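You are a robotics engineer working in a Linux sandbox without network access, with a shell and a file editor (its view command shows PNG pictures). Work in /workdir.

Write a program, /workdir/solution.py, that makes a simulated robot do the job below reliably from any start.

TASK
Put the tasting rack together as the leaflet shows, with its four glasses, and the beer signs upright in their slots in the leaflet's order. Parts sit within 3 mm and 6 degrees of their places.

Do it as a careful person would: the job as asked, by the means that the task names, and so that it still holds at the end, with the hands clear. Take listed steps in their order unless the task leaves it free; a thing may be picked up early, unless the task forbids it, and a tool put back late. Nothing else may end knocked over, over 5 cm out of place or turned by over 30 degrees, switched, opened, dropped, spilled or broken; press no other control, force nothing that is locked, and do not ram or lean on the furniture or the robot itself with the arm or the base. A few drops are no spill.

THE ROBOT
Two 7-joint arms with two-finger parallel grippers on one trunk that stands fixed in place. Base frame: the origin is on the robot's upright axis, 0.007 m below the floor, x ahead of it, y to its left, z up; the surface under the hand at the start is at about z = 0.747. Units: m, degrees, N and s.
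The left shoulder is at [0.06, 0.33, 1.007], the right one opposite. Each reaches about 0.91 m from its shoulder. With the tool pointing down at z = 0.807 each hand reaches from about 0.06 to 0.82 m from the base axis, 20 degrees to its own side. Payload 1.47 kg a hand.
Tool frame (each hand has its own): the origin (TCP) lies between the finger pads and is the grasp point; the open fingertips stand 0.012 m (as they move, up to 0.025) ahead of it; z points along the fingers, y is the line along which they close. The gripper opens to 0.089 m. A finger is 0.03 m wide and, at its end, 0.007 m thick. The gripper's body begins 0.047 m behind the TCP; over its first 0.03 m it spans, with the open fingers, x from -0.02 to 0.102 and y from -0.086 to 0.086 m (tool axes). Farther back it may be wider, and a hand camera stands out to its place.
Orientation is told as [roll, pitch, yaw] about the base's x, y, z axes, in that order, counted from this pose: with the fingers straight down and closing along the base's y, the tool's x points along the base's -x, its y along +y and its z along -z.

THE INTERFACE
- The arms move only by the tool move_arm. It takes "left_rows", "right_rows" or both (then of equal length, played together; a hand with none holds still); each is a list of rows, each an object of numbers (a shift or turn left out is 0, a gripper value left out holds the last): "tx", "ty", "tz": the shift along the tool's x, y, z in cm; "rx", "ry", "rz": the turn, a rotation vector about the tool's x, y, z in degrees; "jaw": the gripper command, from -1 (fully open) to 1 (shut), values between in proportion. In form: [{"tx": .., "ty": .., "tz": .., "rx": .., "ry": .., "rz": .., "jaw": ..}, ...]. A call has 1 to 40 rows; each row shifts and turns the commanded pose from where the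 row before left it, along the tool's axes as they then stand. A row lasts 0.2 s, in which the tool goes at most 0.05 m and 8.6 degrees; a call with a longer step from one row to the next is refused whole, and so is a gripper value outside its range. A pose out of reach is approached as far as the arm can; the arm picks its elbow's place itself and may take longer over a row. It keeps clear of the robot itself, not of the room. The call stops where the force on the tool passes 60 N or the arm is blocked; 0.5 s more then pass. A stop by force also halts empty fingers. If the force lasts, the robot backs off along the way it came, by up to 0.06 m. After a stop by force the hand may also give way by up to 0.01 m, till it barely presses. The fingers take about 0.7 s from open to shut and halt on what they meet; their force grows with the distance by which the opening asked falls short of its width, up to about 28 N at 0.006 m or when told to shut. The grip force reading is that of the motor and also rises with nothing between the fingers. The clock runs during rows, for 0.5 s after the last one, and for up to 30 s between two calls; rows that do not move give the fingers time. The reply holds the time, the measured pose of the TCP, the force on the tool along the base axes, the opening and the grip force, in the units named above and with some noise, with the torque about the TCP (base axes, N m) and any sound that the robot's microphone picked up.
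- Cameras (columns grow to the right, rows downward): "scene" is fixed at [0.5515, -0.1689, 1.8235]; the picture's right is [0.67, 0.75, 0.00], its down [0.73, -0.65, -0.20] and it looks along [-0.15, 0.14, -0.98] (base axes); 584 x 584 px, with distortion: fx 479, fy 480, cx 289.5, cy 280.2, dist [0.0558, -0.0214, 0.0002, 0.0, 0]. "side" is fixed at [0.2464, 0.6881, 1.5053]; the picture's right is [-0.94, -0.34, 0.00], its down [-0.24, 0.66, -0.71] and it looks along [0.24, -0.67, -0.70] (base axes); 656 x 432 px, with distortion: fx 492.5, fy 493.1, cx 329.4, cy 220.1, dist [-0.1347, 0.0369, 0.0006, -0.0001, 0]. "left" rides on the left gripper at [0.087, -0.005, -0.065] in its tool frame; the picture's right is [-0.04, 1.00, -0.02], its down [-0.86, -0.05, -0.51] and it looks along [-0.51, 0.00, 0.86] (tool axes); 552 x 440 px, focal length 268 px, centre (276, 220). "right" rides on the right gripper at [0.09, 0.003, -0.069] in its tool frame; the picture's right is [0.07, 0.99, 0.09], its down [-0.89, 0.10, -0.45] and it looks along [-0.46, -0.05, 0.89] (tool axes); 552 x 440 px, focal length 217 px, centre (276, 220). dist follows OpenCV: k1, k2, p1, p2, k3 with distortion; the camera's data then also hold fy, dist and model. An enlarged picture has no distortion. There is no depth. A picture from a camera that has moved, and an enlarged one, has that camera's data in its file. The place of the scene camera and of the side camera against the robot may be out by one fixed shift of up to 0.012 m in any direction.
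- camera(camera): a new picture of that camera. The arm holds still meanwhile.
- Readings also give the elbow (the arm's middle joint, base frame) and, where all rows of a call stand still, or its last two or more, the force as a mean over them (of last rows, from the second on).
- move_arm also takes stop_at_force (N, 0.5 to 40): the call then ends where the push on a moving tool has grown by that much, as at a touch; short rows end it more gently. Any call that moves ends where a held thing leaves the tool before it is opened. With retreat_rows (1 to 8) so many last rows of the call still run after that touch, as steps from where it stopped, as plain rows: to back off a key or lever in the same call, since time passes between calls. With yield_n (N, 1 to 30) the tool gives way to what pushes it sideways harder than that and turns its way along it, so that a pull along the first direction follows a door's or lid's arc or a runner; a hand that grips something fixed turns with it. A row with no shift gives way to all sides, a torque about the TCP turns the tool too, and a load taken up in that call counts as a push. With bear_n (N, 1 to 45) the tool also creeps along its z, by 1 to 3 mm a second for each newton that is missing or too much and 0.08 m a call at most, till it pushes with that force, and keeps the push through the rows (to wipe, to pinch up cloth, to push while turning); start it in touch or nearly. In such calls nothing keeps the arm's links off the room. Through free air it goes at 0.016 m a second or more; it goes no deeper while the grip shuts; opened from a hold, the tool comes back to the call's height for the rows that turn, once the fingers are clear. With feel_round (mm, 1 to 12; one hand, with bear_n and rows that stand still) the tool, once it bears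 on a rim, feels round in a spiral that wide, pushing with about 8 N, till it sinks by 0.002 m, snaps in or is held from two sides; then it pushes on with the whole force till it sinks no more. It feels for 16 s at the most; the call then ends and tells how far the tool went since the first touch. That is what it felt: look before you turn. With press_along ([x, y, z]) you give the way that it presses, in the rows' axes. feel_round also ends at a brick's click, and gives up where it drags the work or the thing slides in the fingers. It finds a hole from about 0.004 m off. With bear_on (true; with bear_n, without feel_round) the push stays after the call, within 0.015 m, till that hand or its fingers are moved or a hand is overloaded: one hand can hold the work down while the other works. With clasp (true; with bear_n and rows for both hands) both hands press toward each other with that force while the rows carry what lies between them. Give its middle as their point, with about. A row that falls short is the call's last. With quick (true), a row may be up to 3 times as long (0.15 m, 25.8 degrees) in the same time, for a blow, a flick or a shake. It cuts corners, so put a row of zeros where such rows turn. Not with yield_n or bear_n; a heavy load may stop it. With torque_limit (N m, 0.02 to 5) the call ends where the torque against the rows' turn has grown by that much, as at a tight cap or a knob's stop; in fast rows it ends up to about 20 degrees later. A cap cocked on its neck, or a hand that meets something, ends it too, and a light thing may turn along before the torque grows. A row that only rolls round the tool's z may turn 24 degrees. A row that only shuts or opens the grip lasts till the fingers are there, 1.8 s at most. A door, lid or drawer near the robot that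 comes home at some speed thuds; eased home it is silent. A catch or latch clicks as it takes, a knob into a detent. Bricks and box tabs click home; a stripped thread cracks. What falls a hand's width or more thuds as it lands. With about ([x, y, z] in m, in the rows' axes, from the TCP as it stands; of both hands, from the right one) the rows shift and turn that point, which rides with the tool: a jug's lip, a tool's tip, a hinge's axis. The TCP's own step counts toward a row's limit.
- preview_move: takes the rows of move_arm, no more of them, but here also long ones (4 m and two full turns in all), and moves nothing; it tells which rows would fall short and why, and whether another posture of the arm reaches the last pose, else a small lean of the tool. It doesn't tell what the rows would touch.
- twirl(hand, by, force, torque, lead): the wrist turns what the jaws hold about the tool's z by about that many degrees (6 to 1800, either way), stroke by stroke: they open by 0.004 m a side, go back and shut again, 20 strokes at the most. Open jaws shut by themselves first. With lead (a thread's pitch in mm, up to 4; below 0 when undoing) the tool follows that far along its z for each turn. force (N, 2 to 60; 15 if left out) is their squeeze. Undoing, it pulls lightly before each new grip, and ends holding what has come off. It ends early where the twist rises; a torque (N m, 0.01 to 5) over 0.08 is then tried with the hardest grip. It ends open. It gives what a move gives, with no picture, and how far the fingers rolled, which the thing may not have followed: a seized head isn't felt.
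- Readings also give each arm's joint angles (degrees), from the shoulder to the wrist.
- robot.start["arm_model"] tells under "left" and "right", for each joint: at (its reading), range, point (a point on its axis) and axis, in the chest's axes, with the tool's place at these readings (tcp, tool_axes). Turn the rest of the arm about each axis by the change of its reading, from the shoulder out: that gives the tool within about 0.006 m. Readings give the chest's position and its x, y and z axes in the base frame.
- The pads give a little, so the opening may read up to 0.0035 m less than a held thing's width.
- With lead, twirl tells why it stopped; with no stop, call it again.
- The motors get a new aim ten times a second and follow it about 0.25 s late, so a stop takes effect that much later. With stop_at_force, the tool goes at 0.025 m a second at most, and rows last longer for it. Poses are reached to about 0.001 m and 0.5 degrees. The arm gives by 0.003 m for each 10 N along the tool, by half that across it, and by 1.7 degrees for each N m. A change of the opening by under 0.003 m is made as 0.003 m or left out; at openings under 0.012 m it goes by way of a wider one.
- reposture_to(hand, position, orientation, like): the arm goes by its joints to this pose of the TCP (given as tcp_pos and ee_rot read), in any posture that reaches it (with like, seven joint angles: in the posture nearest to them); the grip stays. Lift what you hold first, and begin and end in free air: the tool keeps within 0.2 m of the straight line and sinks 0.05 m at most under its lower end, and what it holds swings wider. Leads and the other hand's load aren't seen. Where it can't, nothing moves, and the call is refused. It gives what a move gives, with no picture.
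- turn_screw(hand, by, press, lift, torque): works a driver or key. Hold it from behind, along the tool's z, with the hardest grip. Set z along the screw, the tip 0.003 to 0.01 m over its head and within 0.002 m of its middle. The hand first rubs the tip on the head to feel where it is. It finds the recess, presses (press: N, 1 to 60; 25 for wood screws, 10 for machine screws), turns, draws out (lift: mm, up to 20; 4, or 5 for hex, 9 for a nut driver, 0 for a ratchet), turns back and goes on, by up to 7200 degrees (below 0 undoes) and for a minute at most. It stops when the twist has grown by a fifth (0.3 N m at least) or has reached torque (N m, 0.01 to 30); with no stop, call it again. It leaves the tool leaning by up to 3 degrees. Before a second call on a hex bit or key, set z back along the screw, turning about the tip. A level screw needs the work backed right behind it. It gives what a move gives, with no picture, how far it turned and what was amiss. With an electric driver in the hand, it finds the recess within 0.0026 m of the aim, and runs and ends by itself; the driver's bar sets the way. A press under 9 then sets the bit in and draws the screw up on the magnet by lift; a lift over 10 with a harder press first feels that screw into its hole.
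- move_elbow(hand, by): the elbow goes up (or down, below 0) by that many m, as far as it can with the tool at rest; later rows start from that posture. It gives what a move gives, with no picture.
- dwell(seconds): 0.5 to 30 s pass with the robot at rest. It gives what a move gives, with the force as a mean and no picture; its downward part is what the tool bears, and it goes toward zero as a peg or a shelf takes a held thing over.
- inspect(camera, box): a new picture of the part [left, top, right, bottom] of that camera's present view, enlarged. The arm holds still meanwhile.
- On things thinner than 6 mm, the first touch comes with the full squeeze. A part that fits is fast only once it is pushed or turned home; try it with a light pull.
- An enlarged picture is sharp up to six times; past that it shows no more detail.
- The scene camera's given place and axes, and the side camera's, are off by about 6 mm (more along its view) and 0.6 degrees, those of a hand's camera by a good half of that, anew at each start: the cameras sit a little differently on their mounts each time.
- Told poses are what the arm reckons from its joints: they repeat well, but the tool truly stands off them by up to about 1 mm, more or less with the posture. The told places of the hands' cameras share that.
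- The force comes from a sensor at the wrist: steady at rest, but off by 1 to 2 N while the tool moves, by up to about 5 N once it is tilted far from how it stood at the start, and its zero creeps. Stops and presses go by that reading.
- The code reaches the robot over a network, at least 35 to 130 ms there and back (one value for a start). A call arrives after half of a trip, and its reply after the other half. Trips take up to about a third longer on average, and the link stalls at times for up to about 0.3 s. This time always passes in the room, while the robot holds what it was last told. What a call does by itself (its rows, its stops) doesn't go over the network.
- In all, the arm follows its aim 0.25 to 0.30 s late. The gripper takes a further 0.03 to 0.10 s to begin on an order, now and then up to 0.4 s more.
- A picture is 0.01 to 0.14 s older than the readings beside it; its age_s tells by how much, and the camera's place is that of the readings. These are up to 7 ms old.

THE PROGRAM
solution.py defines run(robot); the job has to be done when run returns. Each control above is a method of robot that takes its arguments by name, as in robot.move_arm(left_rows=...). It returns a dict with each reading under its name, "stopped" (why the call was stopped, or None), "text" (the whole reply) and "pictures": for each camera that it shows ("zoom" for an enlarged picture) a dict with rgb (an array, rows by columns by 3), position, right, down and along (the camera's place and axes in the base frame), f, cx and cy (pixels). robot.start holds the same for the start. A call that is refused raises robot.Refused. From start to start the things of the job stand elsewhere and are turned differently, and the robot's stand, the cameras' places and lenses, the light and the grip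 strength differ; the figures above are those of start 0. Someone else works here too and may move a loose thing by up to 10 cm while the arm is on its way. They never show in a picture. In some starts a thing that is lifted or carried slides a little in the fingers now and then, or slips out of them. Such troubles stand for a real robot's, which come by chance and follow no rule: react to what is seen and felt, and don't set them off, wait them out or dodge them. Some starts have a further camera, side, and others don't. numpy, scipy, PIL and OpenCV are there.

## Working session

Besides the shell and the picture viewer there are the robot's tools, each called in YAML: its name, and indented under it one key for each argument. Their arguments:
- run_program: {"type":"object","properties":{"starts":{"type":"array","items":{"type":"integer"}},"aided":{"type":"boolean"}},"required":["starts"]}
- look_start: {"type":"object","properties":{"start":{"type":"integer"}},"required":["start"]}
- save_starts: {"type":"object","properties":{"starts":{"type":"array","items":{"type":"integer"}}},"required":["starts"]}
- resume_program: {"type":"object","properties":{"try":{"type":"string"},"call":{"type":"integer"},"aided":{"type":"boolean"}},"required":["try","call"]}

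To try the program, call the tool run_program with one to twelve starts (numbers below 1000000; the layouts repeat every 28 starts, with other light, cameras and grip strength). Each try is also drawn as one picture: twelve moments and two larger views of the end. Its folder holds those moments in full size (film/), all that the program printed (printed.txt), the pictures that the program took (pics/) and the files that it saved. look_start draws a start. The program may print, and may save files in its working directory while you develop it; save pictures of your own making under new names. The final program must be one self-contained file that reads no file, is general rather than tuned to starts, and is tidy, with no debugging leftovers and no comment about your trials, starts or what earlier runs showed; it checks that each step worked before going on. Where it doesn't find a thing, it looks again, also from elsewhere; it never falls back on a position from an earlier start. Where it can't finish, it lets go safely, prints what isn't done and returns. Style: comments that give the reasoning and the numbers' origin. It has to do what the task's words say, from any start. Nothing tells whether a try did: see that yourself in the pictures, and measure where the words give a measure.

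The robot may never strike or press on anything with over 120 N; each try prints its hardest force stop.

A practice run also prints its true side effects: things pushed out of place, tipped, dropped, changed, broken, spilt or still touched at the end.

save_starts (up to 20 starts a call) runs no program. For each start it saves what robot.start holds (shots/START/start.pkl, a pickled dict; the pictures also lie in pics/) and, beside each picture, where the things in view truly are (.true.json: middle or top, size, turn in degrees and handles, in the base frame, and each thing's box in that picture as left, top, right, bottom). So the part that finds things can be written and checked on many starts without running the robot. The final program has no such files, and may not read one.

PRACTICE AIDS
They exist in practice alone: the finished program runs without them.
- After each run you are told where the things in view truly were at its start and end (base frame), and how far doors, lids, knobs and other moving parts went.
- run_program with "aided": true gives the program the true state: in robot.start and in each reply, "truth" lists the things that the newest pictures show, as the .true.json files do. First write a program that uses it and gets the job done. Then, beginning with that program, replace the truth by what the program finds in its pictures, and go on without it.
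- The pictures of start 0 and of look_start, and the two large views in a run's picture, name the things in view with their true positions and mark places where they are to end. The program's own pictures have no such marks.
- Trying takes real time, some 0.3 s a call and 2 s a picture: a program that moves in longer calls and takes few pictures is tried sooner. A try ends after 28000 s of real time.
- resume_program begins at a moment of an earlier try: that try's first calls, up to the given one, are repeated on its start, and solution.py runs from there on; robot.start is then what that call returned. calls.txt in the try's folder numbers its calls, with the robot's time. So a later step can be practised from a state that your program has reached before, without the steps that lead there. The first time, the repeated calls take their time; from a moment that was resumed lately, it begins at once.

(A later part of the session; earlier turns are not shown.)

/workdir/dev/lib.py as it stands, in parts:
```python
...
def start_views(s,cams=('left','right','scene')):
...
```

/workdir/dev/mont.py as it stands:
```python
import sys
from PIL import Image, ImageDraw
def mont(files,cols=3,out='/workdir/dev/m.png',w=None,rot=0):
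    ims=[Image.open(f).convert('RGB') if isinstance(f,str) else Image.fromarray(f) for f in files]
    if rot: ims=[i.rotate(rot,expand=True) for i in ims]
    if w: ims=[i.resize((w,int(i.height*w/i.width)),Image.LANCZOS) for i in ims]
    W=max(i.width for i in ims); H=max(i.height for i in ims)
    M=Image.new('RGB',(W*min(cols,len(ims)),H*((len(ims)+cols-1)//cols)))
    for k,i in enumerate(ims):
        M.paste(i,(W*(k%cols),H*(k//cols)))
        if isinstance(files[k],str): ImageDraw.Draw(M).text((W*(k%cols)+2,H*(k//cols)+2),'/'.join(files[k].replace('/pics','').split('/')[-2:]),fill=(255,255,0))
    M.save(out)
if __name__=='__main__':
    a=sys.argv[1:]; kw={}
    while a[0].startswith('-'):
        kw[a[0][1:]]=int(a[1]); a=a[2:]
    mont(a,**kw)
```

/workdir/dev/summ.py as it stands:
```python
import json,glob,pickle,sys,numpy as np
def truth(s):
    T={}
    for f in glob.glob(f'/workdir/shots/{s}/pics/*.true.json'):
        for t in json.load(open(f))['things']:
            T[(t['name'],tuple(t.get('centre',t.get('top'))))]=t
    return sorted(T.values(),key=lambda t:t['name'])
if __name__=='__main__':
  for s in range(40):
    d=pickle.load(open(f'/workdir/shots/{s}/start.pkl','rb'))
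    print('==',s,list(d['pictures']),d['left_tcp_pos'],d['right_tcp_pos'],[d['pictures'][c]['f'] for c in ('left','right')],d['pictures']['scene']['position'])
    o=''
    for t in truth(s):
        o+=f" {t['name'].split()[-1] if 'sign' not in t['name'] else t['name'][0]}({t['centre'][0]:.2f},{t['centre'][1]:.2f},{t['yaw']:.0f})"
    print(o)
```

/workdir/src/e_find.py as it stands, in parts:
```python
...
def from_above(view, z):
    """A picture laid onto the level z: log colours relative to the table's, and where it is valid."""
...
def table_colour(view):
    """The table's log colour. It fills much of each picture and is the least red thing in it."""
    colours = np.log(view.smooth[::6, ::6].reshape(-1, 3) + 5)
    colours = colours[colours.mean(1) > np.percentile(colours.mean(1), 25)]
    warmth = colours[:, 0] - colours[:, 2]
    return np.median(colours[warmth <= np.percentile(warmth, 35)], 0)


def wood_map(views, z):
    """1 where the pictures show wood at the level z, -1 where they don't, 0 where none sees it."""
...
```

```bash
cd /workdir && cat > dev/t5.py <<'E'
exec(open('/workdir/dev/lib.py').read())
ims=[]
for s in map(int,sys.argv[1:]):
    V=start_views(s); z=0.76
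    for v in V:
        w=wood_map([v],z); c,seen=from_above(v,z); print(s,np.exp(table_colour(v))-5, np.median(c[60:160,110:340][seen[60:160,110:340]],0))
        ims.append(np.clip(np.dstack([(c[...,0]-c[...,1])*300+60,c.mean(-1)*120+80,w*100+100])*seen[...,None],0,255).astype(np.uint8)[::-1,::-1])
mont(ims,cols=3)
E
python3 dev/t5.py 3 10 17
```

```text
3 [71.5582 77.8772 79.2774] [ 0.0503  0.0186 -0.0776]
3 [64.364  70.4954 76.2837] [ 0.0988  0.0044 -0.0871]
3 [64.8179 66.0067 67.6656] [ 0.0876  0.0584 -0.0296]
10 [58.8133 66.3862 71.5693] [ 0.0824  0.0309 -0.1331]
10 [63.1729 72.2624 72.722 ] [ 0.0579 -0.0039 -0.1305]
10 [59.0124 59.4367 64.0716] [0.2544 0.1958 0.1193]
17 [72.3084 74.3293 81.3377] [ 0.068   0.036  -0.0658]
17 [65.958 75.658 88.553] [ 0.1188  0.0522 -0.1217]
17 [56.4505 59.9487 72.3528] [0.2358 0.1924 0.098 ]
```

View /workdir/dev/m.png

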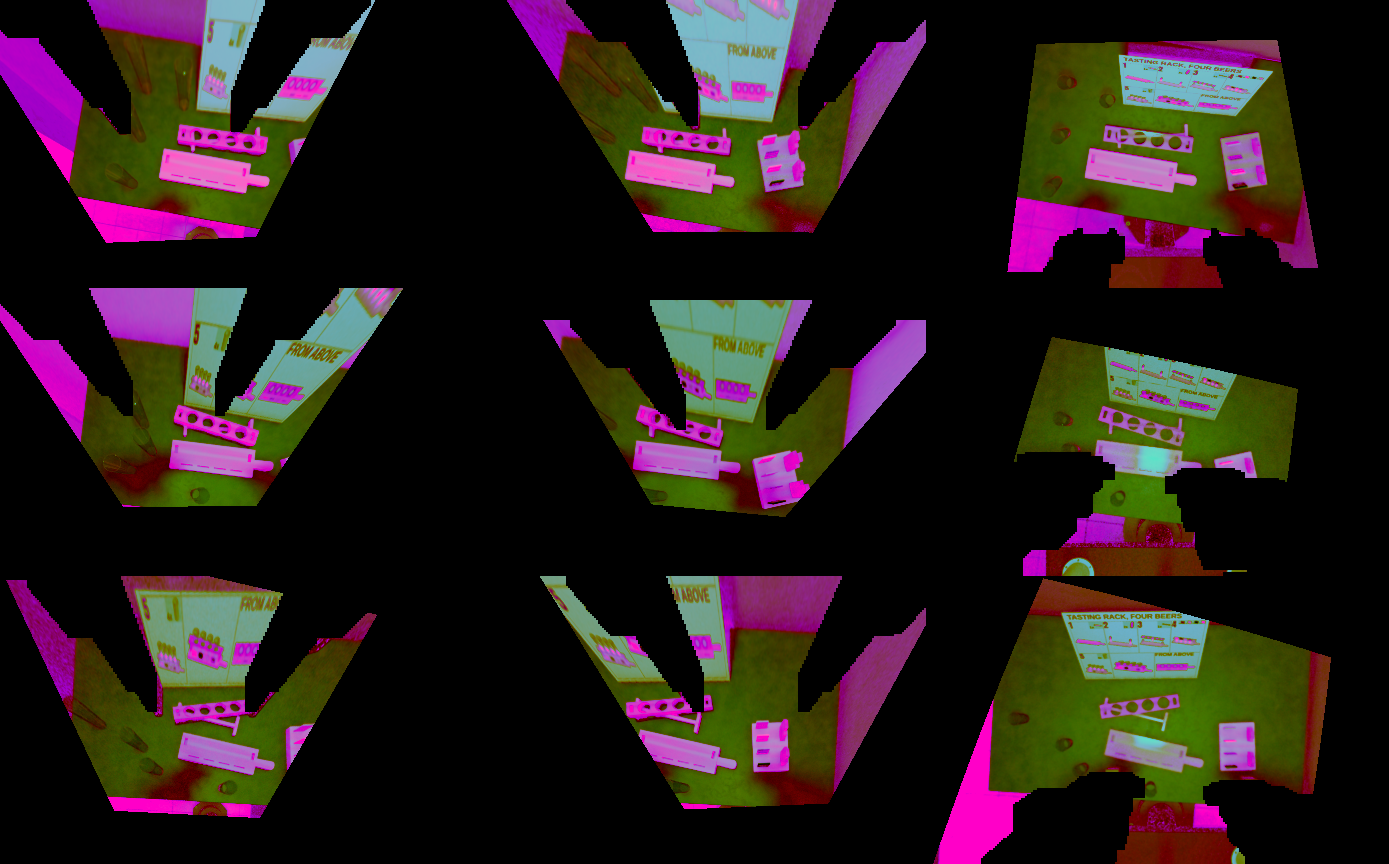

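```bash
cd /workdir && ls -la . src dev runs && wc -l src/* && cat src/a_geom.py src/b_shapes.py
```

```text
.:
total 40
drwxr-xr-x  8 agent agent 4096 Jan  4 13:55 .
drwxr-xr-x 22 root  root  4096 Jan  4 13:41 ..
drwxr-xr-x  2 agent agent 4096 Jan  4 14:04 dev
drwxr-xr-x  2 agent agent 4096 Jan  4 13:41 pics
drwxr-xr-x  6 agent agent 4096 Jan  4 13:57 runs
drwxr-xr-x 42 agent agent 4096 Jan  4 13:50 shots
-rw-r--r--  1 agent agent 3346 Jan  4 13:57 solution.py
drwxr-xr-x  2 agent agent 4096 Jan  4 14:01 src
drwxr-xr-x  3 agent agent 4096 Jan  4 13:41 start0

dev:
total 2728
drwxr-xr-x 2 agent agent    4096 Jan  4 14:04 .
drwxr-xr-x 8 agent agent    4096 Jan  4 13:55 ..
-rw-r--r-- 1 agent agent    1831 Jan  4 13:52 base.py
-rw-r--r-- 1 agent agent    2860 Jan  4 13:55 dims.py
-rw-r--r-- 1 agent agent    1415 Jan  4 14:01 lib.py
-rw-r--r-- 1 agent agent  678389 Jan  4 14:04 m.png
-rw-r--r-- 1 agent agent 2054543 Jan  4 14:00 m2.png
-rw-r--r-- 1 agent agent     872 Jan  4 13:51 mont.py
-rw-r--r-- 1 agent agent    1658 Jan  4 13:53 rect.py
-rw-r--r-- 1 agent agent     748 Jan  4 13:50 summ.py
-rw-r--r-- 1 agent agent    2850 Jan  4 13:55 t1.py
-rw-r--r-- 1 agent agent    1747 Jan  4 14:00 t2.py
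-rw-r--r-- 1 agent agent    2567 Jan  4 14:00 t3.py
-rw-r--r-- 1 agent agent    1199 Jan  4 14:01 t4.py
-rw-r--r-- 1 agent agent     428 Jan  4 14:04 t5.py
-rw-r--r-- 1 agent agent    1404 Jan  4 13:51 top.py

runs:
total 24
drwxr-xr-x 6 agent agent 4096 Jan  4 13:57 .
drwxr-xr-x 8 agent agent 4096 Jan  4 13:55 ..
drwxr-xr-x 4 agent agent 4096 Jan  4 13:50 003_start0
drwxr-xr-x 4 agent agent 4096 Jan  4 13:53 004_start0
drwxr-xr-x 4 agent agent 4096 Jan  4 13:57 005_start0
drwxr-xr-x 4 agent agent 4096 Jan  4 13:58 006_start1

src:
total 56
drwxr-xr-x 2 agent agent  4096 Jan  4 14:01 .
drwxr-xr-x 8 agent agent  4096 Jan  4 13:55 ..
-rw-r--r-- 1 agent agent  1815 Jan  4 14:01 a_geom.py
-rw-r--r-- 1 agent agent  7521 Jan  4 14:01 b_shapes.py
-rw-r--r-- 1 agent agent 13165 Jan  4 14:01 c_fit.py
-rw-r--r-- 1 agent agent  4764 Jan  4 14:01 d_body.py
-rw-r--r-- 1 agent agent  9832 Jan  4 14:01 e_find.py
   82 src/a_geom.py
  173 src/b_shapes.py
  267 src/c_fit.py
  105 src/d_body.py
  191 src/e_find.py
  818 total
import copy
import itertools

import cv2
import numpy as np
from scipy.spatial.transform import Rotation

MM = 0.001
DEG = np.pi / 180
X, Y, Z = np.eye(3)


# ---------------------------------------------------------------------------
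# Frames (4 x 4 matrices; metres and radians throughout)
# ---------------------------------------------------------------------------

def frame(position=(0, 0, 0), rotation=None):
    T = np.eye(4)
    T[:3, 3] = position
    if rotation is not None:
        T[:3, :3] = rotation
    return T


def shift(x=0.0, y=0.0, z=0.0):
    return frame((x, y, z))


def turn(vector):
    return frame(rotation=Rotation.from_rotvec(vector).as_matrix())


def flat(position, yaw):
    """A level frame at this position."""
    return frame(position) @ turn(Z * yaw)


def nudge(six):
    """The frame of a shift (first three) and a rotation vector (last three)."""
    return frame(six[:3]) @ turn(six[3:])


def six_of(T):
    return np.r_[T[:3, 3], Rotation.from_matrix(T[:3, :3]).as_rotvec()]


def inverse(T):
    return frame(-T[:3, :3].T @ T[:3, 3], T[:3, :3].T)


def apply(T, points):
    return np.asarray(points) @ T[:3, :3].T + T[:3, 3]


def yaw_of(T):
    return np.arctan2(T[1, 0], T[0, 0])


def lean_of(T):
    """The angle between a frame's z and the vertical."""
    return np.arccos(np.clip(T[2, 2], -1, 1))


def wrap(angle, period=2 * np.pi):
    return (angle + period / 2) % period - period / 2


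def norm(v):
    return np.linalg.norm(v, axis=-1)


def unit(v):
    return v / np.maximum(norm(v), 1e-12)[..., None]


def dot(a, b):
    return (a * b).sum(-1)


def spread(x, y, z, rx, ry, rz):
    """Standard deviations of a pose along and about its own axes, given in mm and degrees."""
    return np.array([x * MM, y * MM, z * MM, rx * DEG, ry * DEG, rz * DEG])


# ---------------------------------------------------------------------------
# The kit's shapes
# ---------------------------------------------------------------------------
# Proportions in mm for a kit whose rail is 340 mm long, measured in enlarged
# pictures. All parts of a kit share one size factor, which is found by looking.

BOARD = (340.0, 113.1, 18.4)        # the paddle without its handle
HANDLE = (82.0, 35.0)
MORTISE = (13.6, 32.0)
MORTISE_X, RACK_Y = 150.4, 20.6     # the uprights' places on the board
SLOT = (48.8, 6.45)
SLOT_Y = -37.0
STATIONS = (102.0, 34.0, -34.0, -102.0)   # slots and glass holes, from the handle on
RAIL = (339.6, 59.7, 12.2)
RAIL_MORTISE = (13.6, 32.0)
HOLE_RADIUS = 24.9
UPRIGHT = (60.0, 12.3, 42.0)        # between its shoulders
TENON = (30.6, 13.0)                # width and length, the same at both ends
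SIGN = (47.5, 5.2, 43.4)
SIGN_DEPTH = 9.3                    # how deep a sign stands in a slot
GLASS = (20.2, 27.1, 94.6)          # radius at the foot and at the rim, height
GLASS_WALL = 2.1
BLOCK = (148.5, 202.4, 18.4)
BEVEL = 1.2
SHEET = (448.0, 320.0)              # the leaflet, which has a size factor of its own
SHEET_LEAN = 60 * DEG

TAPS = np.linspace(-0.4, 0.4, 5)    # where a piece of edge is sampled, along its length


class Shape:
    """The sharp edges of a thing and the boxes with which it hides others, in mm."""

    def __init__(self):
        self.lines, self.rings, self.solids = [], [], []
        self._pieces = {}

    def line(self, a, b, normals, widths, bevel=0.0):
        """An edge between two faces, with their outward normals and their widths."""
        self.lines.append((np.array(a, float), np.array(b, float), np.array(normals, float), widths, bevel))

    def box(self, centre, size, bevel=0.0, without=None):
        """A solid box; the edges round the face whose normal is `without` are left out."""
        centre, half = np.array(centre, float), np.array(size) / 2
        self.solids.append((centre, half))
        for k in range(3):
            i, j = (k + 1) % 3, (k + 2) % 3
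            for si, sj in itertools.product((-1, 1), repeat=2):
                normals = np.eye(3)[[i, j]] * [[si], [sj]]
                if without is not None and (normals @ without).max() > 0.5:
                    continue
                middle, along = centre + normals.sum(0) * half, np.eye(3)[k] * half
                self.line(middle - along, middle + along, normals, (size[j], size[i]), bevel)

    def pocket(self, x, y, size, depth):
        """The rim of a rectangular hole in the face z = 0."""
        for k, side in itertools.product((0, 1), (-1, 1)):
            out, along = np.eye(3)[k] * side, np.eye(3)[1 - k] * size[1 - k] / 2
            middle = np.array([x, y, 0]) + out * size[k] / 2
            self.line(middle - along, middle + along, (Z, -out), (10.0, depth))

    def pieces(self, length, eye):
        """The edges cut into pieces: sample points, face normals, face widths, bevel."""
        if length not in self._pieces:
            parts = [cut_line(*line, length) for line in self.lines]
            parts += [cut_ring(*ring, length) for ring in self.rings]
            self._pieces[length] = [np.concatenate(column) for column in zip(*parts)]
        return self._pieces[length]


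def cut_line(a, b, normals, widths, bevel, length):
    trim = unit(b - a) * max(bevel, 0.1 * length)       # corners are blurred or rounded
    a, b = a + trim, b - trim
    n = max(1, int(round(norm(b - a) / length)))
    t = (np.arange(n)[:, None] + 0.5 + TAPS) / n
    return (a + t[..., None] * (b - a), np.tile(normals, (n, 1, 1)),
            np.tile(np.array(widths, float), (n, 1)), np.full(n, bevel))


def cut_ring(centre, radius, up, outward, widths, length):
    """A level circle between a flat face (normal `up` * z) and a wall (`outward` = 1 or -1)."""
    n = max(12, int(round(2 * np.pi * radius / length)))
    angle = (np.arange(n)[:, None] + TAPS) * 2 * np.pi / n
    radial = np.stack([np.cos(angle), np.sin(angle), 0 * angle], -1)
    normals = np.stack([np.tile(Z * up, (n, 1)), outward * radial[:, 2]], 1)
    return centre + radius * radial, normals, np.tile(np.array(widths, float), (n, 1)), np.zeros(n)


class GlassShape(Shape):
    """A see-through cone, origin under its foot. Its outline depends on the eye's place."""

    def pieces(self, length, eye):
        foot, rim, height = GLASS
        wide = (99.0, 99.0)
        parts = [cut_ring(Z * height, rim, 1, 1, wide, length),
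                 cut_ring(Z * height, rim - GLASS_WALL, 1, -1, wide, length)]
        slope = (rim - foot) / height
        grazing = (foot + slope * eye[2]) / max(norm(eye[:2]), 1e-6)
        if grazing < 0.97:
            ring = cut_ring(Z * 0.0, foot, -1, 1, wide, length)
            ring[1][:, 1] = unit(ring[1][:, 1] - slope * Z)
            parts.append(ring)
            for side in (-1, 1):
                angle = np.arctan2(eye[1], eye[0]) + side * np.arccos(max(grazing, -1))
                out = np.array([np.cos(angle), np.sin(angle), 0])
                parts.append(cut_line(out * foot, out * rim + Z * height,
                                      np.array([unit(eye), -unit(eye)]), wide, 0.0, length))
        return [np.concatenate(column) for column in zip(*parts)]


def paddle_shape():
    """Origin in the middle of the board's top, x toward the handle, the slots at -y."""
    shape = Shape()
    shape.box((0, 0, -BOARD[2] / 2), BOARD)
    shape.solids.append((np.array([(BOARD[0] + HANDLE[0]) / 2, 0, -BOARD[2] / 2]),
                         np.array([*HANDLE, BOARD[2] + 2]) / 2))
    for x in (-MORTISE_X, MORTISE_X):
        shape.pocket(x, RACK_Y, MORTISE, TENON[1])
    for x in STATIONS:
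        shape.pocket(x, SLOT_Y, SLOT, SIGN_DEPTH)
    return shape


def rail_shape():
    """Origin in the middle of its top, x along it."""
    shape = Shape()
    shape.box((0, 0, -RAIL[2] / 2), RAIL)
    for x in (-MORTISE_X, MORTISE_X):
        shape.pocket(x, 0, RAIL_MORTISE, RAIL[2])
    shape.rings = [(X * x, HOLE_RADIUS, 1, -1, (10.0, RAIL[2])) for x in STATIONS]
    return shape


def upright_shape():
    """Origin between its lower shoulders, y through its thickness."""
    shape = Shape()
    tenon = (TENON[0], UPRIGHT[1], TENON[1])
    shape.box((0, 0, UPRIGHT[2] / 2), UPRIGHT, BEVEL)
    whole, shape.lines = shape.lines, []
    for a, b, *faces in whole:
        if a[0] == b[0]:
            shape.line(a, b, *faces)
        else:                                           # the tenons are flush with the faces
            shoulder = X * (UPRIGHT[0] - TENON[0]) / 2
            shape.line(a, a + shoulder, *faces)
            shape.line(b - shoulder, b, *faces)
    shape.box((0, 0, UPRIGHT[2] + TENON[1] / 2), tenon, BEVEL, without=-Z)
    shape.box((0, 0, -TENON[1] / 2), tenon, BEVEL, without=Z)
    return shape


def sign_shape():
    """Origin where it leaves its slot, y through its thickness."""
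    shape = Shape()
    shape.box((0, 0, SIGN[2] / 2 - SIGN_DEPTH), SIGN, BEVEL)
    return shape


def block_shape():
    """Origin in the middle of its top; the uprights stand at +x, the signs at -x."""
    shape = Shape()
    shape.box((0, 0, -BLOCK[2] / 2), BLOCK)
    return shape


def leaflet_shape():
    """Origin in the middle of the sheet's lower edge, x to its right, y up it."""
    shape = Shape()
    shape.box((0, SHEET[1] / 2, -1), (*SHEET, 2))
    shape.pocket(120.3, 66.8, (118.3, 38.8), 0.0)       # the drawing "from above"
    return shape
```

```bash
cd /workdir && cat src/c_fit.py src/d_body.py
```

```text
# ---------------------------------------------------------------------------
# Pictures, and fitting shapes to their edges
# ---------------------------------------------------------------------------

class Pose:
    """A frame that a fit may change."""

    def __init__(self, T=None):
        self.T = np.eye(4) if T is None else T


class Error(Pose):
    """A small correction of a told pose; a fit expects it to be nil."""


class Size:
    """Metres for each mm of the nominal shapes."""

    def __init__(self, unit_length=MM):
        self.mm = unit_length


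class Body(Pose):
    def __init__(self, name, shape, size, T=None):
        super().__init__(T)
        self.name, self.shape, self.size = name, shape, size

    def solids(self):
        return [(self.T @ frame(centre * self.size.mm), half * self.size.mm)
                for centre, half in self.shape.solids]


class View:
    """A picture. `mount` corrects its camera's told place, `wobble` this picture's alone."""

    def __init__(self, picture, mount, wobble=None, screens=()):
        self.rgb = np.ascontiguousarray(picture["rgb"])
        self.smooth = cv2.GaussianBlur(self.rgb.astype(np.float32), (0, 0), 0.7)
        self.told = frame(picture["position"], Rotation.from_matrix(
            np.array([picture[k] for k in ("right", "down", "along")]).T).as_matrix())
        self.focal = np.array([picture["f"], picture.get("fy", picture["f"])], float)
        # The told centre counts from the picture's corner, arrays from the first pixel's middle.
        self.centre = np.array([picture["cx"], picture["cy"]], float) - 0.5
        self.distortion = picture.get("dist")
        self.extent = np.array(self.rgb.shape[1::-1])
        self.mount, self.wobble = mount, wobble or Error()
        self.screens = list(screens)                    # boxes round the robot's own parts
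        self._derived = {}

    @property
    def T(self):
        return self.told @ self.mount.T @ self.wobble.T

    def project(self, points):
        """Pixels of base-frame points; far outside for those that the lens cannot see."""
        local = apply(inverse(self.T), points)
        unseen = local[..., 2] < 0.01
        ray = local[..., :2] / np.maximum(local[..., 2:], 0.01)
        if self.distortion is not None:
            k1, k2, p1, p2, k3 = self.distortion
            x, y, r2 = ray[..., 0], ray[..., 1], dot(ray, ray)
            unseen = unseen | (r2 > 1.2)                # the polynomial folds back out there
            ray = ray * (1 + r2 * (k1 + r2 * (k2 + r2 * k3)))[..., None] + np.stack(
                [2 * p1 * x * y + p2 * (r2 + 2 * x * x), p1 * (r2 + 2 * y * y) + 2 * p2 * x * y], -1)
        return np.where(unseen[..., None], -1e4, ray * self.focal + self.centre)

    def shows(self, pixels, margin=0.0):
        return ((pixels >= margin) & (pixels <= self.extent - 1 - margin)).all(-1)

    def colours(self, pixels):
        grid = pixels.reshape(len(pixels), -1, 2).astype(np.float32)
        found = cv2.remap(self.smooth, grid, None, cv2.INTER_LINEAR, borderMode=cv2.BORDER_REPLICATE)
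        return found.reshape(*pixels.shape[:-1], 3)

    def clear(self):
        """The pixels that the robot does not cover."""
        if "clear" not in self._derived:
            grid = np.stack(np.meshgrid(*(np.arange(2, n, 4) for n in self.extent)), -1)
            far = apply(self.T, 2 * np.dstack([(grid - self.centre) / self.focal, np.ones(grid.shape[:2])]))
            covered = hidden(far.reshape(-1, 3), self.T[:3, 3], self.screens).reshape(grid.shape[:2])
            covered = cv2.dilate(covered.astype(np.uint8), np.ones((3, 3)))
            self._derived["clear"] = cv2.resize(covered, self.rgb.shape[1::-1]) == 0
        return self._derived["clear"]

    def edge_field(self):
        """For 12 directions of the normal: toward 1 on such an edge, below 0 on one across it."""
        if "edges" not in self._derived:
            soft = cv2.GaussianBlur(self.smooth, (0, 0), 0.8)
            soft -= cv2.GaussianBlur(soft, (0, 0), 6)   # shadows and stains have no sharp edges
            dx, dy = (cv2.Sobel(soft, -1, *order) for order in ((1, 0), (0, 1)))
            slope = np.array([norm(dx * np.cos(a) + dy * np.sin(a)) for a in np.arange(12) * np.pi / 12], np.float32)
            slope = slope ** 2 / (slope ** 2 + (3 * np.median(slope[:, ::3, ::3])) ** 2 + 1e-6)
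            self._derived["edges"] = (slope - np.roll(slope, 6, 0)).astype(np.float16)
        return self._derived["edges"]


def hidden(points, eye, boxes):
    """Which points have one of the boxes (frame, half size) between them and the eye."""
    result = np.zeros(len(points), bool)
    for T, half in boxes:
        back = inverse(T)
        start = apply(back, points)
        way = apply(back, eye) - start + 1e-12
        inner = half - 0.45 * MM                        # so that a box does not hide its own edges
        low, high = (-inner - start) / way, (inner - start) / way
        enter = np.minimum(low, high).max(1)
        leave = np.maximum(low, high).min(1)
        result |= (enter < leave) & (leave > 0) & (enter < 1)
    return result


def outline(view, body, others=(), piece=12):
    """A body's edges as this picture should show them, in pieces about `piece` pixels long.

    Returns each piece's middle (body frame), its sample pixels and its normal in the picture.
    """
    mm, eye = body.size.mm, view.T[:3, 3]
    local_eye = apply(inverse(body.T), eye) / mm
    per_pixel = norm(local_eye) / view.focal[0]
    length = 2 ** (np.clip(round(2 * np.log2(piece * per_pixel)), 0, 8) / 2)
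    taps, normals, widths, bevel = body.shape.pieces(length, local_eye)
    sight = unit(local_eye - taps[:, 2])
    facing = dot(normals, sight[:, None])
    # A face seen almost edge-on has its two edges too near each other to be told apart.
    across = facing * widths * view.focal[0] / norm(local_eye - taps[:, 2])[:, None]
    keep = (across > 3).any(1) & ~((across > 0.7) & (across <= 3)).any(1)
    # On a rounded edge the outline lies where the line of sight grazes it.
    diagonal = normals.sum(1)
    graze = unit(np.cross(taps[:, -1] - taps[:, 0], sight))
    graze *= np.sign(dot(graze, diagonal))[:, None]
    graze = np.where((facing > 0).all(1)[:, None], unit(diagonal), graze)
    taps = (taps + (bevel[:, None] * (graze - diagonal))[:, None])[keep] * mm
    pixels = view.project(apply(body.T, taps))
    along = pixels[:, -1] - pixels[:, 0]
    keep = view.shows(pixels, 3).all(1) & (norm(along) > 1.5)
    boxes = view.screens + [box for thing in {body, *others} for box in thing.solids()]
    keep[keep] = ~hidden(apply(body.T, taps[keep, 2]), eye, boxes)
    return taps[keep, 2], pixels[keep], unit(along[keep, ::-1] * [1, -1])


class Edges:
    """How strongly a picture shows an edge at each offset across each piece of an outline."""

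    def __init__(self, view, body, others, reach):
        self.view, self.body, self.reach = view, body, reach
        self.points, pixels, self.normals = outline(view, body, others)
        self.count = len(self.points)
        self.pixels = pixels[:, 2]
        if not self.count:
            return
        steps = np.arange(-reach - 2, reach + 3)
        grid = pixels[:, :, None] + steps[:, None] * self.normals[:, None, None]
        profile = view.colours(grid).mean(1)
        slope = norm(profile[:, 2:] - profile[:, :-2])
        # Most offsets show no edge, so their slope measures the picture's grain.
        grain = max(np.percentile(slope, 35), 0.5)
        slope *= view.shows(grid[:, 2, 1:-1], 1)
        before, here, after = slope[:, :-2], slope[:, 1:-1], slope[:, 2:]
        peak = (here >= before) & (here > after)
        bend = np.minimum(before - 2 * here + after, -1e-6)
        self.offsets = steps[2:-2] + np.where(peak, (before - after) / (2 * bend), 0)
        excess = np.maximum(here / grain - 1.8, 0) * peak
        self.strength = excess / (excess + 2.5)

    def slopes(self, unknown):
        """Pixels that each piece moves across itself for a unit change of an unknown."""
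        to_camera = inverse(self.view.T) @ self.body.T
        seen = apply(to_camera, self.points)
        scaled = self.normals * self.view.focal / seen[:, 2:]
        gradient = np.c_[scaled, -dot(scaled, seen[:, :2]) / seen[:, 2]]
        in_body = gradient @ to_camera[:3, :3]
        if unknown is self.body:
            return np.c_[in_body, np.cross(self.points, in_body)]
        if unknown is self.view.mount or unknown is self.view.wobble:
            return -np.c_[gradient, np.cross(seen, gradient)]
        if unknown is self.body.size:
            return dot(in_body, self.points)[:, None]
        return np.zeros((self.count, 1 if isinstance(unknown, Size) else 6))

    def matched(self):
        """For each piece, whether the picture has an edge right on it."""
        if not self.count:
            return np.zeros(0, bool)
        return (self.strength * (np.abs(self.offsets) < 1.3)).max(1) > 0.2


def support(views, body, others=()):
    """The share of a body's visible edges that the pictures confirm, and their number."""
    matched = np.concatenate([Edges(view, body, others, 12).matched() for view in views])
    return (matched.mean() if len(matched) else 0.0), len(matched)


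def best_guess(strength, slopes, origin, reach, rng):
    """Search the whole prior for the step that puts the most pieces on edges.

    Steps are in standard deviations. A crowd of guesses is scored on blurred edges, and the
    best breed a tighter crowd on sharper ones, so that a near, wrong edge does not trap the fit.
    """
    rows = np.arange(len(strength))
    offsets = np.arange(-reach, reach + 1)
    metric = np.linalg.eigh(slopes.T @ slopes / len(slopes))
    pixels_per_unit = np.sqrt(np.maximum(metric[0], 1e-9))
    crowd = rng.normal(size=(1500, len(origin))) * 1.2 - origin
    crowd[0] = 0
    blur = max(pixels_per_unit.max() / 4, 1.5)
    while True:
        kernel = np.exp(-0.5 * ((offsets[:, None] - offsets) / blur) ** 2)
        # A high power mean acts as a maximum: two edges side by side count no more than one.
        table = np.pad((strength ** 4 @ kernel ** 4) ** 0.25, ((0, 0), (1, 1)))
        index = np.clip(np.rint(crowd @ slopes.T).astype(int) + reach + 1, 0, 2 * reach + 2)
        score = table[rows, index].mean(1) - 0.002 * dot(crowd + origin, crowd + origin)
        best = crowd[np.argsort(-score)[:40]]
        if blur <= 1.0:
            return best[0]
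        scatter = np.minimum(0.6 * blur / pixels_per_unit, 0.5)
        young = np.repeat(best, 15, 0)
        crowd = np.r_[best, young + (rng.normal(size=young.shape) * scatter) @ metric[1].T]
        blur = max(blur * 0.75, 1.0)


def fit(views, bodies, priors, others=(), search=True, rounds=3):
    """Change the unknowns in `priors` (Pose or Size: its spread) till the bodies fit the pictures."""
    rng = np.random.default_rng(0)
    priors = {unknown: np.atleast_1d(sigma) for unknown, sigma in priors.items()}
    sigma = np.concatenate(list(priors.values()))
    free = sigma > 0
    total = np.concatenate([six_of(unknown.T) if isinstance(unknown, Error) else 0 * s
                            for unknown, s in priors.items()])[free] / sigma[free]
    others = [*others, *bodies]

    def measure(reach):
        found = [Edges(view, body, others, reach) for view in views for body in bodies]
        found = [edges for edges in found if edges.count]
        if not found:
            return None
        slopes = np.concatenate([np.hstack([edges.slopes(u) for u in priors]) for edges in found])
        return (np.concatenate([edges.strength for edges in found]),
                np.concatenate([edges.offsets for edges in found]), (slopes * sigma)[:, free])

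    for round_number in range(rounds):
        measured = measure(10)
        if measured is None:
            return
        step = np.zeros(len(total))
        if search and round_number == 0:
            reach = int(np.clip(2.5 * np.percentile(norm(measured[2]), 90), 10, 110))
            measured = measure(reach)
            some = slice(None, None, len(measured[0]) // 400 + 1)
            step = best_guess(measured[0][some], measured[2][some], total, reach, rng)
        strength, offsets, slopes = measured
        rows = np.arange(len(strength))
        for window in (3.0, 2.2, 1.6, 1.2, 0.9, 0.9) if round_number < rounds - 1 else (1.2, 0.9, 0.7, 0.7):
            closeness = strength * np.exp(-0.5 * ((offsets - (slopes @ step)[:, None]) / window) ** 2)
            nearest = closeness.argmax(1)
            weighted = slopes.T * closeness[rows, nearest] / window ** 2
            step = np.linalg.solve(weighted @ slopes + np.eye(len(total)),
                                   weighted @ offsets[rows, nearest] - total)
        total += step
        change = np.zeros(len(sigma))
        change[free] = step * sigma[free]
        for unknown, part in zip(priors, np.split(change, np.cumsum([len(s) for s in priors.values()]))):
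            if isinstance(unknown, Size):
                unknown.mm *= 1 + part[0]
            else:
                unknown.T = unknown.T @ nudge(part)


# ---------------------------------------------------------------------------
# The robot's own shape and reach
# ---------------------------------------------------------------------------

OPEN = 0.0888
FINGERS_DOWN = frame(rotation=np.diag([-1.0, 1.0, -1.0]))


def fingertip(width):
    """How far the tips stand ahead of the TCP: they swing on 55 mm links, from 12 to 25 mm."""
    return np.sqrt(0.055 ** 2 - (width / 2 - 0.009) ** 2) - 0.0299


def span(T, x, y, z):
    """The box (frame, half size) over these three ranges of a frame."""
    limits = np.array([x, y, z], float)
    return T @ frame(limits.mean(1)), np.abs(limits[:, 1] - limits[:, 0]) / 2


def finger_boxes(tool, width):
    """A finger in four steps from its tip: (from, to) behind the tip and its thickness there."""
    steps = ((0.0, 0.016, 0.007), (0.016, 0.038, 0.0125), (0.038, 0.049, 0.024), (0.049, 0.1, 0.042))
    tip = fingertip(width)
    return [span(tool, (-0.016, 0.016), (side * width / 2, side * (width / 2 + thick)), (tip - far, tip - near))
            for side in (-1, 1) for near, far, thick in steps]


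def palm_boxes(tool):
    """The gripper's body, which narrows toward the fingers."""
    return [span(tool, (-0.027, 0.027), (-0.05, 0.05), (-0.075, -0.044)),
            span(tool, (-0.04, 0.04), (-0.055, 0.055), (-0.16, -0.075))]


def camera_boxes(tool):
    """The hand's camera and its bracket."""
    return [span(tool, (0.07, 0.115), (-0.024, 0.024), (-0.105, -0.05)),
            span(tool, (0.04, 0.09), (-0.012, 0.012), (-0.16, -0.09))]


def hand_boxes(tool, width):
    return finger_boxes(tool, width) + palm_boxes(tool) + camera_boxes(tool)


def skin(boxes):
    """Points on the faces of the boxes, closer together on small ones."""
    points = []
    for T, half in boxes:
        gap = np.clip(half.max() / 3, 0.004, 0.012)
        axes = [np.linspace(-1, 1, int(np.ceil(2 * h / gap)) + 1) for h in half]
        grid = np.stack(np.meshgrid(*axes), -1).reshape(-1, 3)
        points.append(apply(T, grid[np.abs(grid).max(1) == 1] * half))
    return np.concatenate(points)


def box_distance(points, box):
    """Distance from a box, below 0 inside it."""
    beyond = np.abs(apply(inverse(box[0]), points)) - box[1]
    return norm(np.maximum(beyond, 0)) + np.minimum(beyond.max(-1), 0)


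class Posture:
    """How an arm stands for a tool pose, with its elbow up unless the elbow is given.

    Link lengths are those of robot.start["arm_model"].
    """

    UPPER, FORE, WRIST_ASIDE, WRIST_BEHIND = 0.2977, 0.3512, 0.076, 0.247

    def __init__(self, shoulder, tool, elbow=None):
        axis = tool[:3, 2]
        top = tool[:3, 3] - self.WRIST_BEHIND * axis
        back = shoulder - top
        for _ in range(3):                              # the wrist's offset follows the forearm
            aside = unit(back - dot(back, axis) * axis)
            wrist = top + self.WRIST_ASIDE * aside
            self.reach = norm(wrist - shoulder)
            way = unit(wrist - shoulder)
            ahead = (self.UPPER ** 2 - self.FORE ** 2 + self.reach ** 2) / (2 * self.reach)
            ahead = np.clip(ahead, -self.UPPER, self.UPPER)
            raised = shoulder + ahead * way + np.sqrt(self.UPPER ** 2 - ahead ** 2) * unit(Z - way[2] * way)
            self.elbow = raised if elbow is None else elbow
            # The forearm's axis passes 13 degrees below the line from the wrist to the elbow.
            line = unit(self.elbow - wrist)
            back = line + np.tan(13 * DEG) * unit(dot(way, line) * line - way)
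        self.bend = np.arccos(np.clip(-dot(unit(back), axis), -1, 1))
        # The last joint is at its stop when the camera stands on the forearm's side.
        self.from_stop = np.arccos(np.clip(dot(aside, tool[:3, 0]), -1, 1))
        self.folded_over = dot(aside, way) > 0.3
        out = unit(np.cross(self.elbow - shoulder, way)) * np.sign(shoulder[1])
        fore = wrist - self.elbow
        balls = [(shoulder - 0.04 * out, 0.09), ((shoulder + self.elbow) / 2, 0.07), (self.elbow, 0.07),
                 (self.elbow - 0.06 * out, 0.06), (self.elbow + 0.35 * fore, 0.07),
                 (self.elbow + 0.68 * fore + 0.07 * out, 0.06), (wrist + 0.07 * out, 0.06),
                 (wrist, 0.06), (top, 0.055), (top + 0.07 * axis, 0.045)]
        self.centres, self.radii = (np.array(column) for column in zip(*balls))

    def boxes(self):
        return [(frame(centre), np.full(3, radius)) for centre, radius in zip(self.centres, self.radii)]

    def possible(self):
        """Short of full stretch (0.649 m), a straight wrist and the last joint's stop."""
        return (0.15 < self.reach < 0.635 and self.bend > 15 * DEG and self.from_stop > 25 * DEG
                and not self.folded_over)
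```

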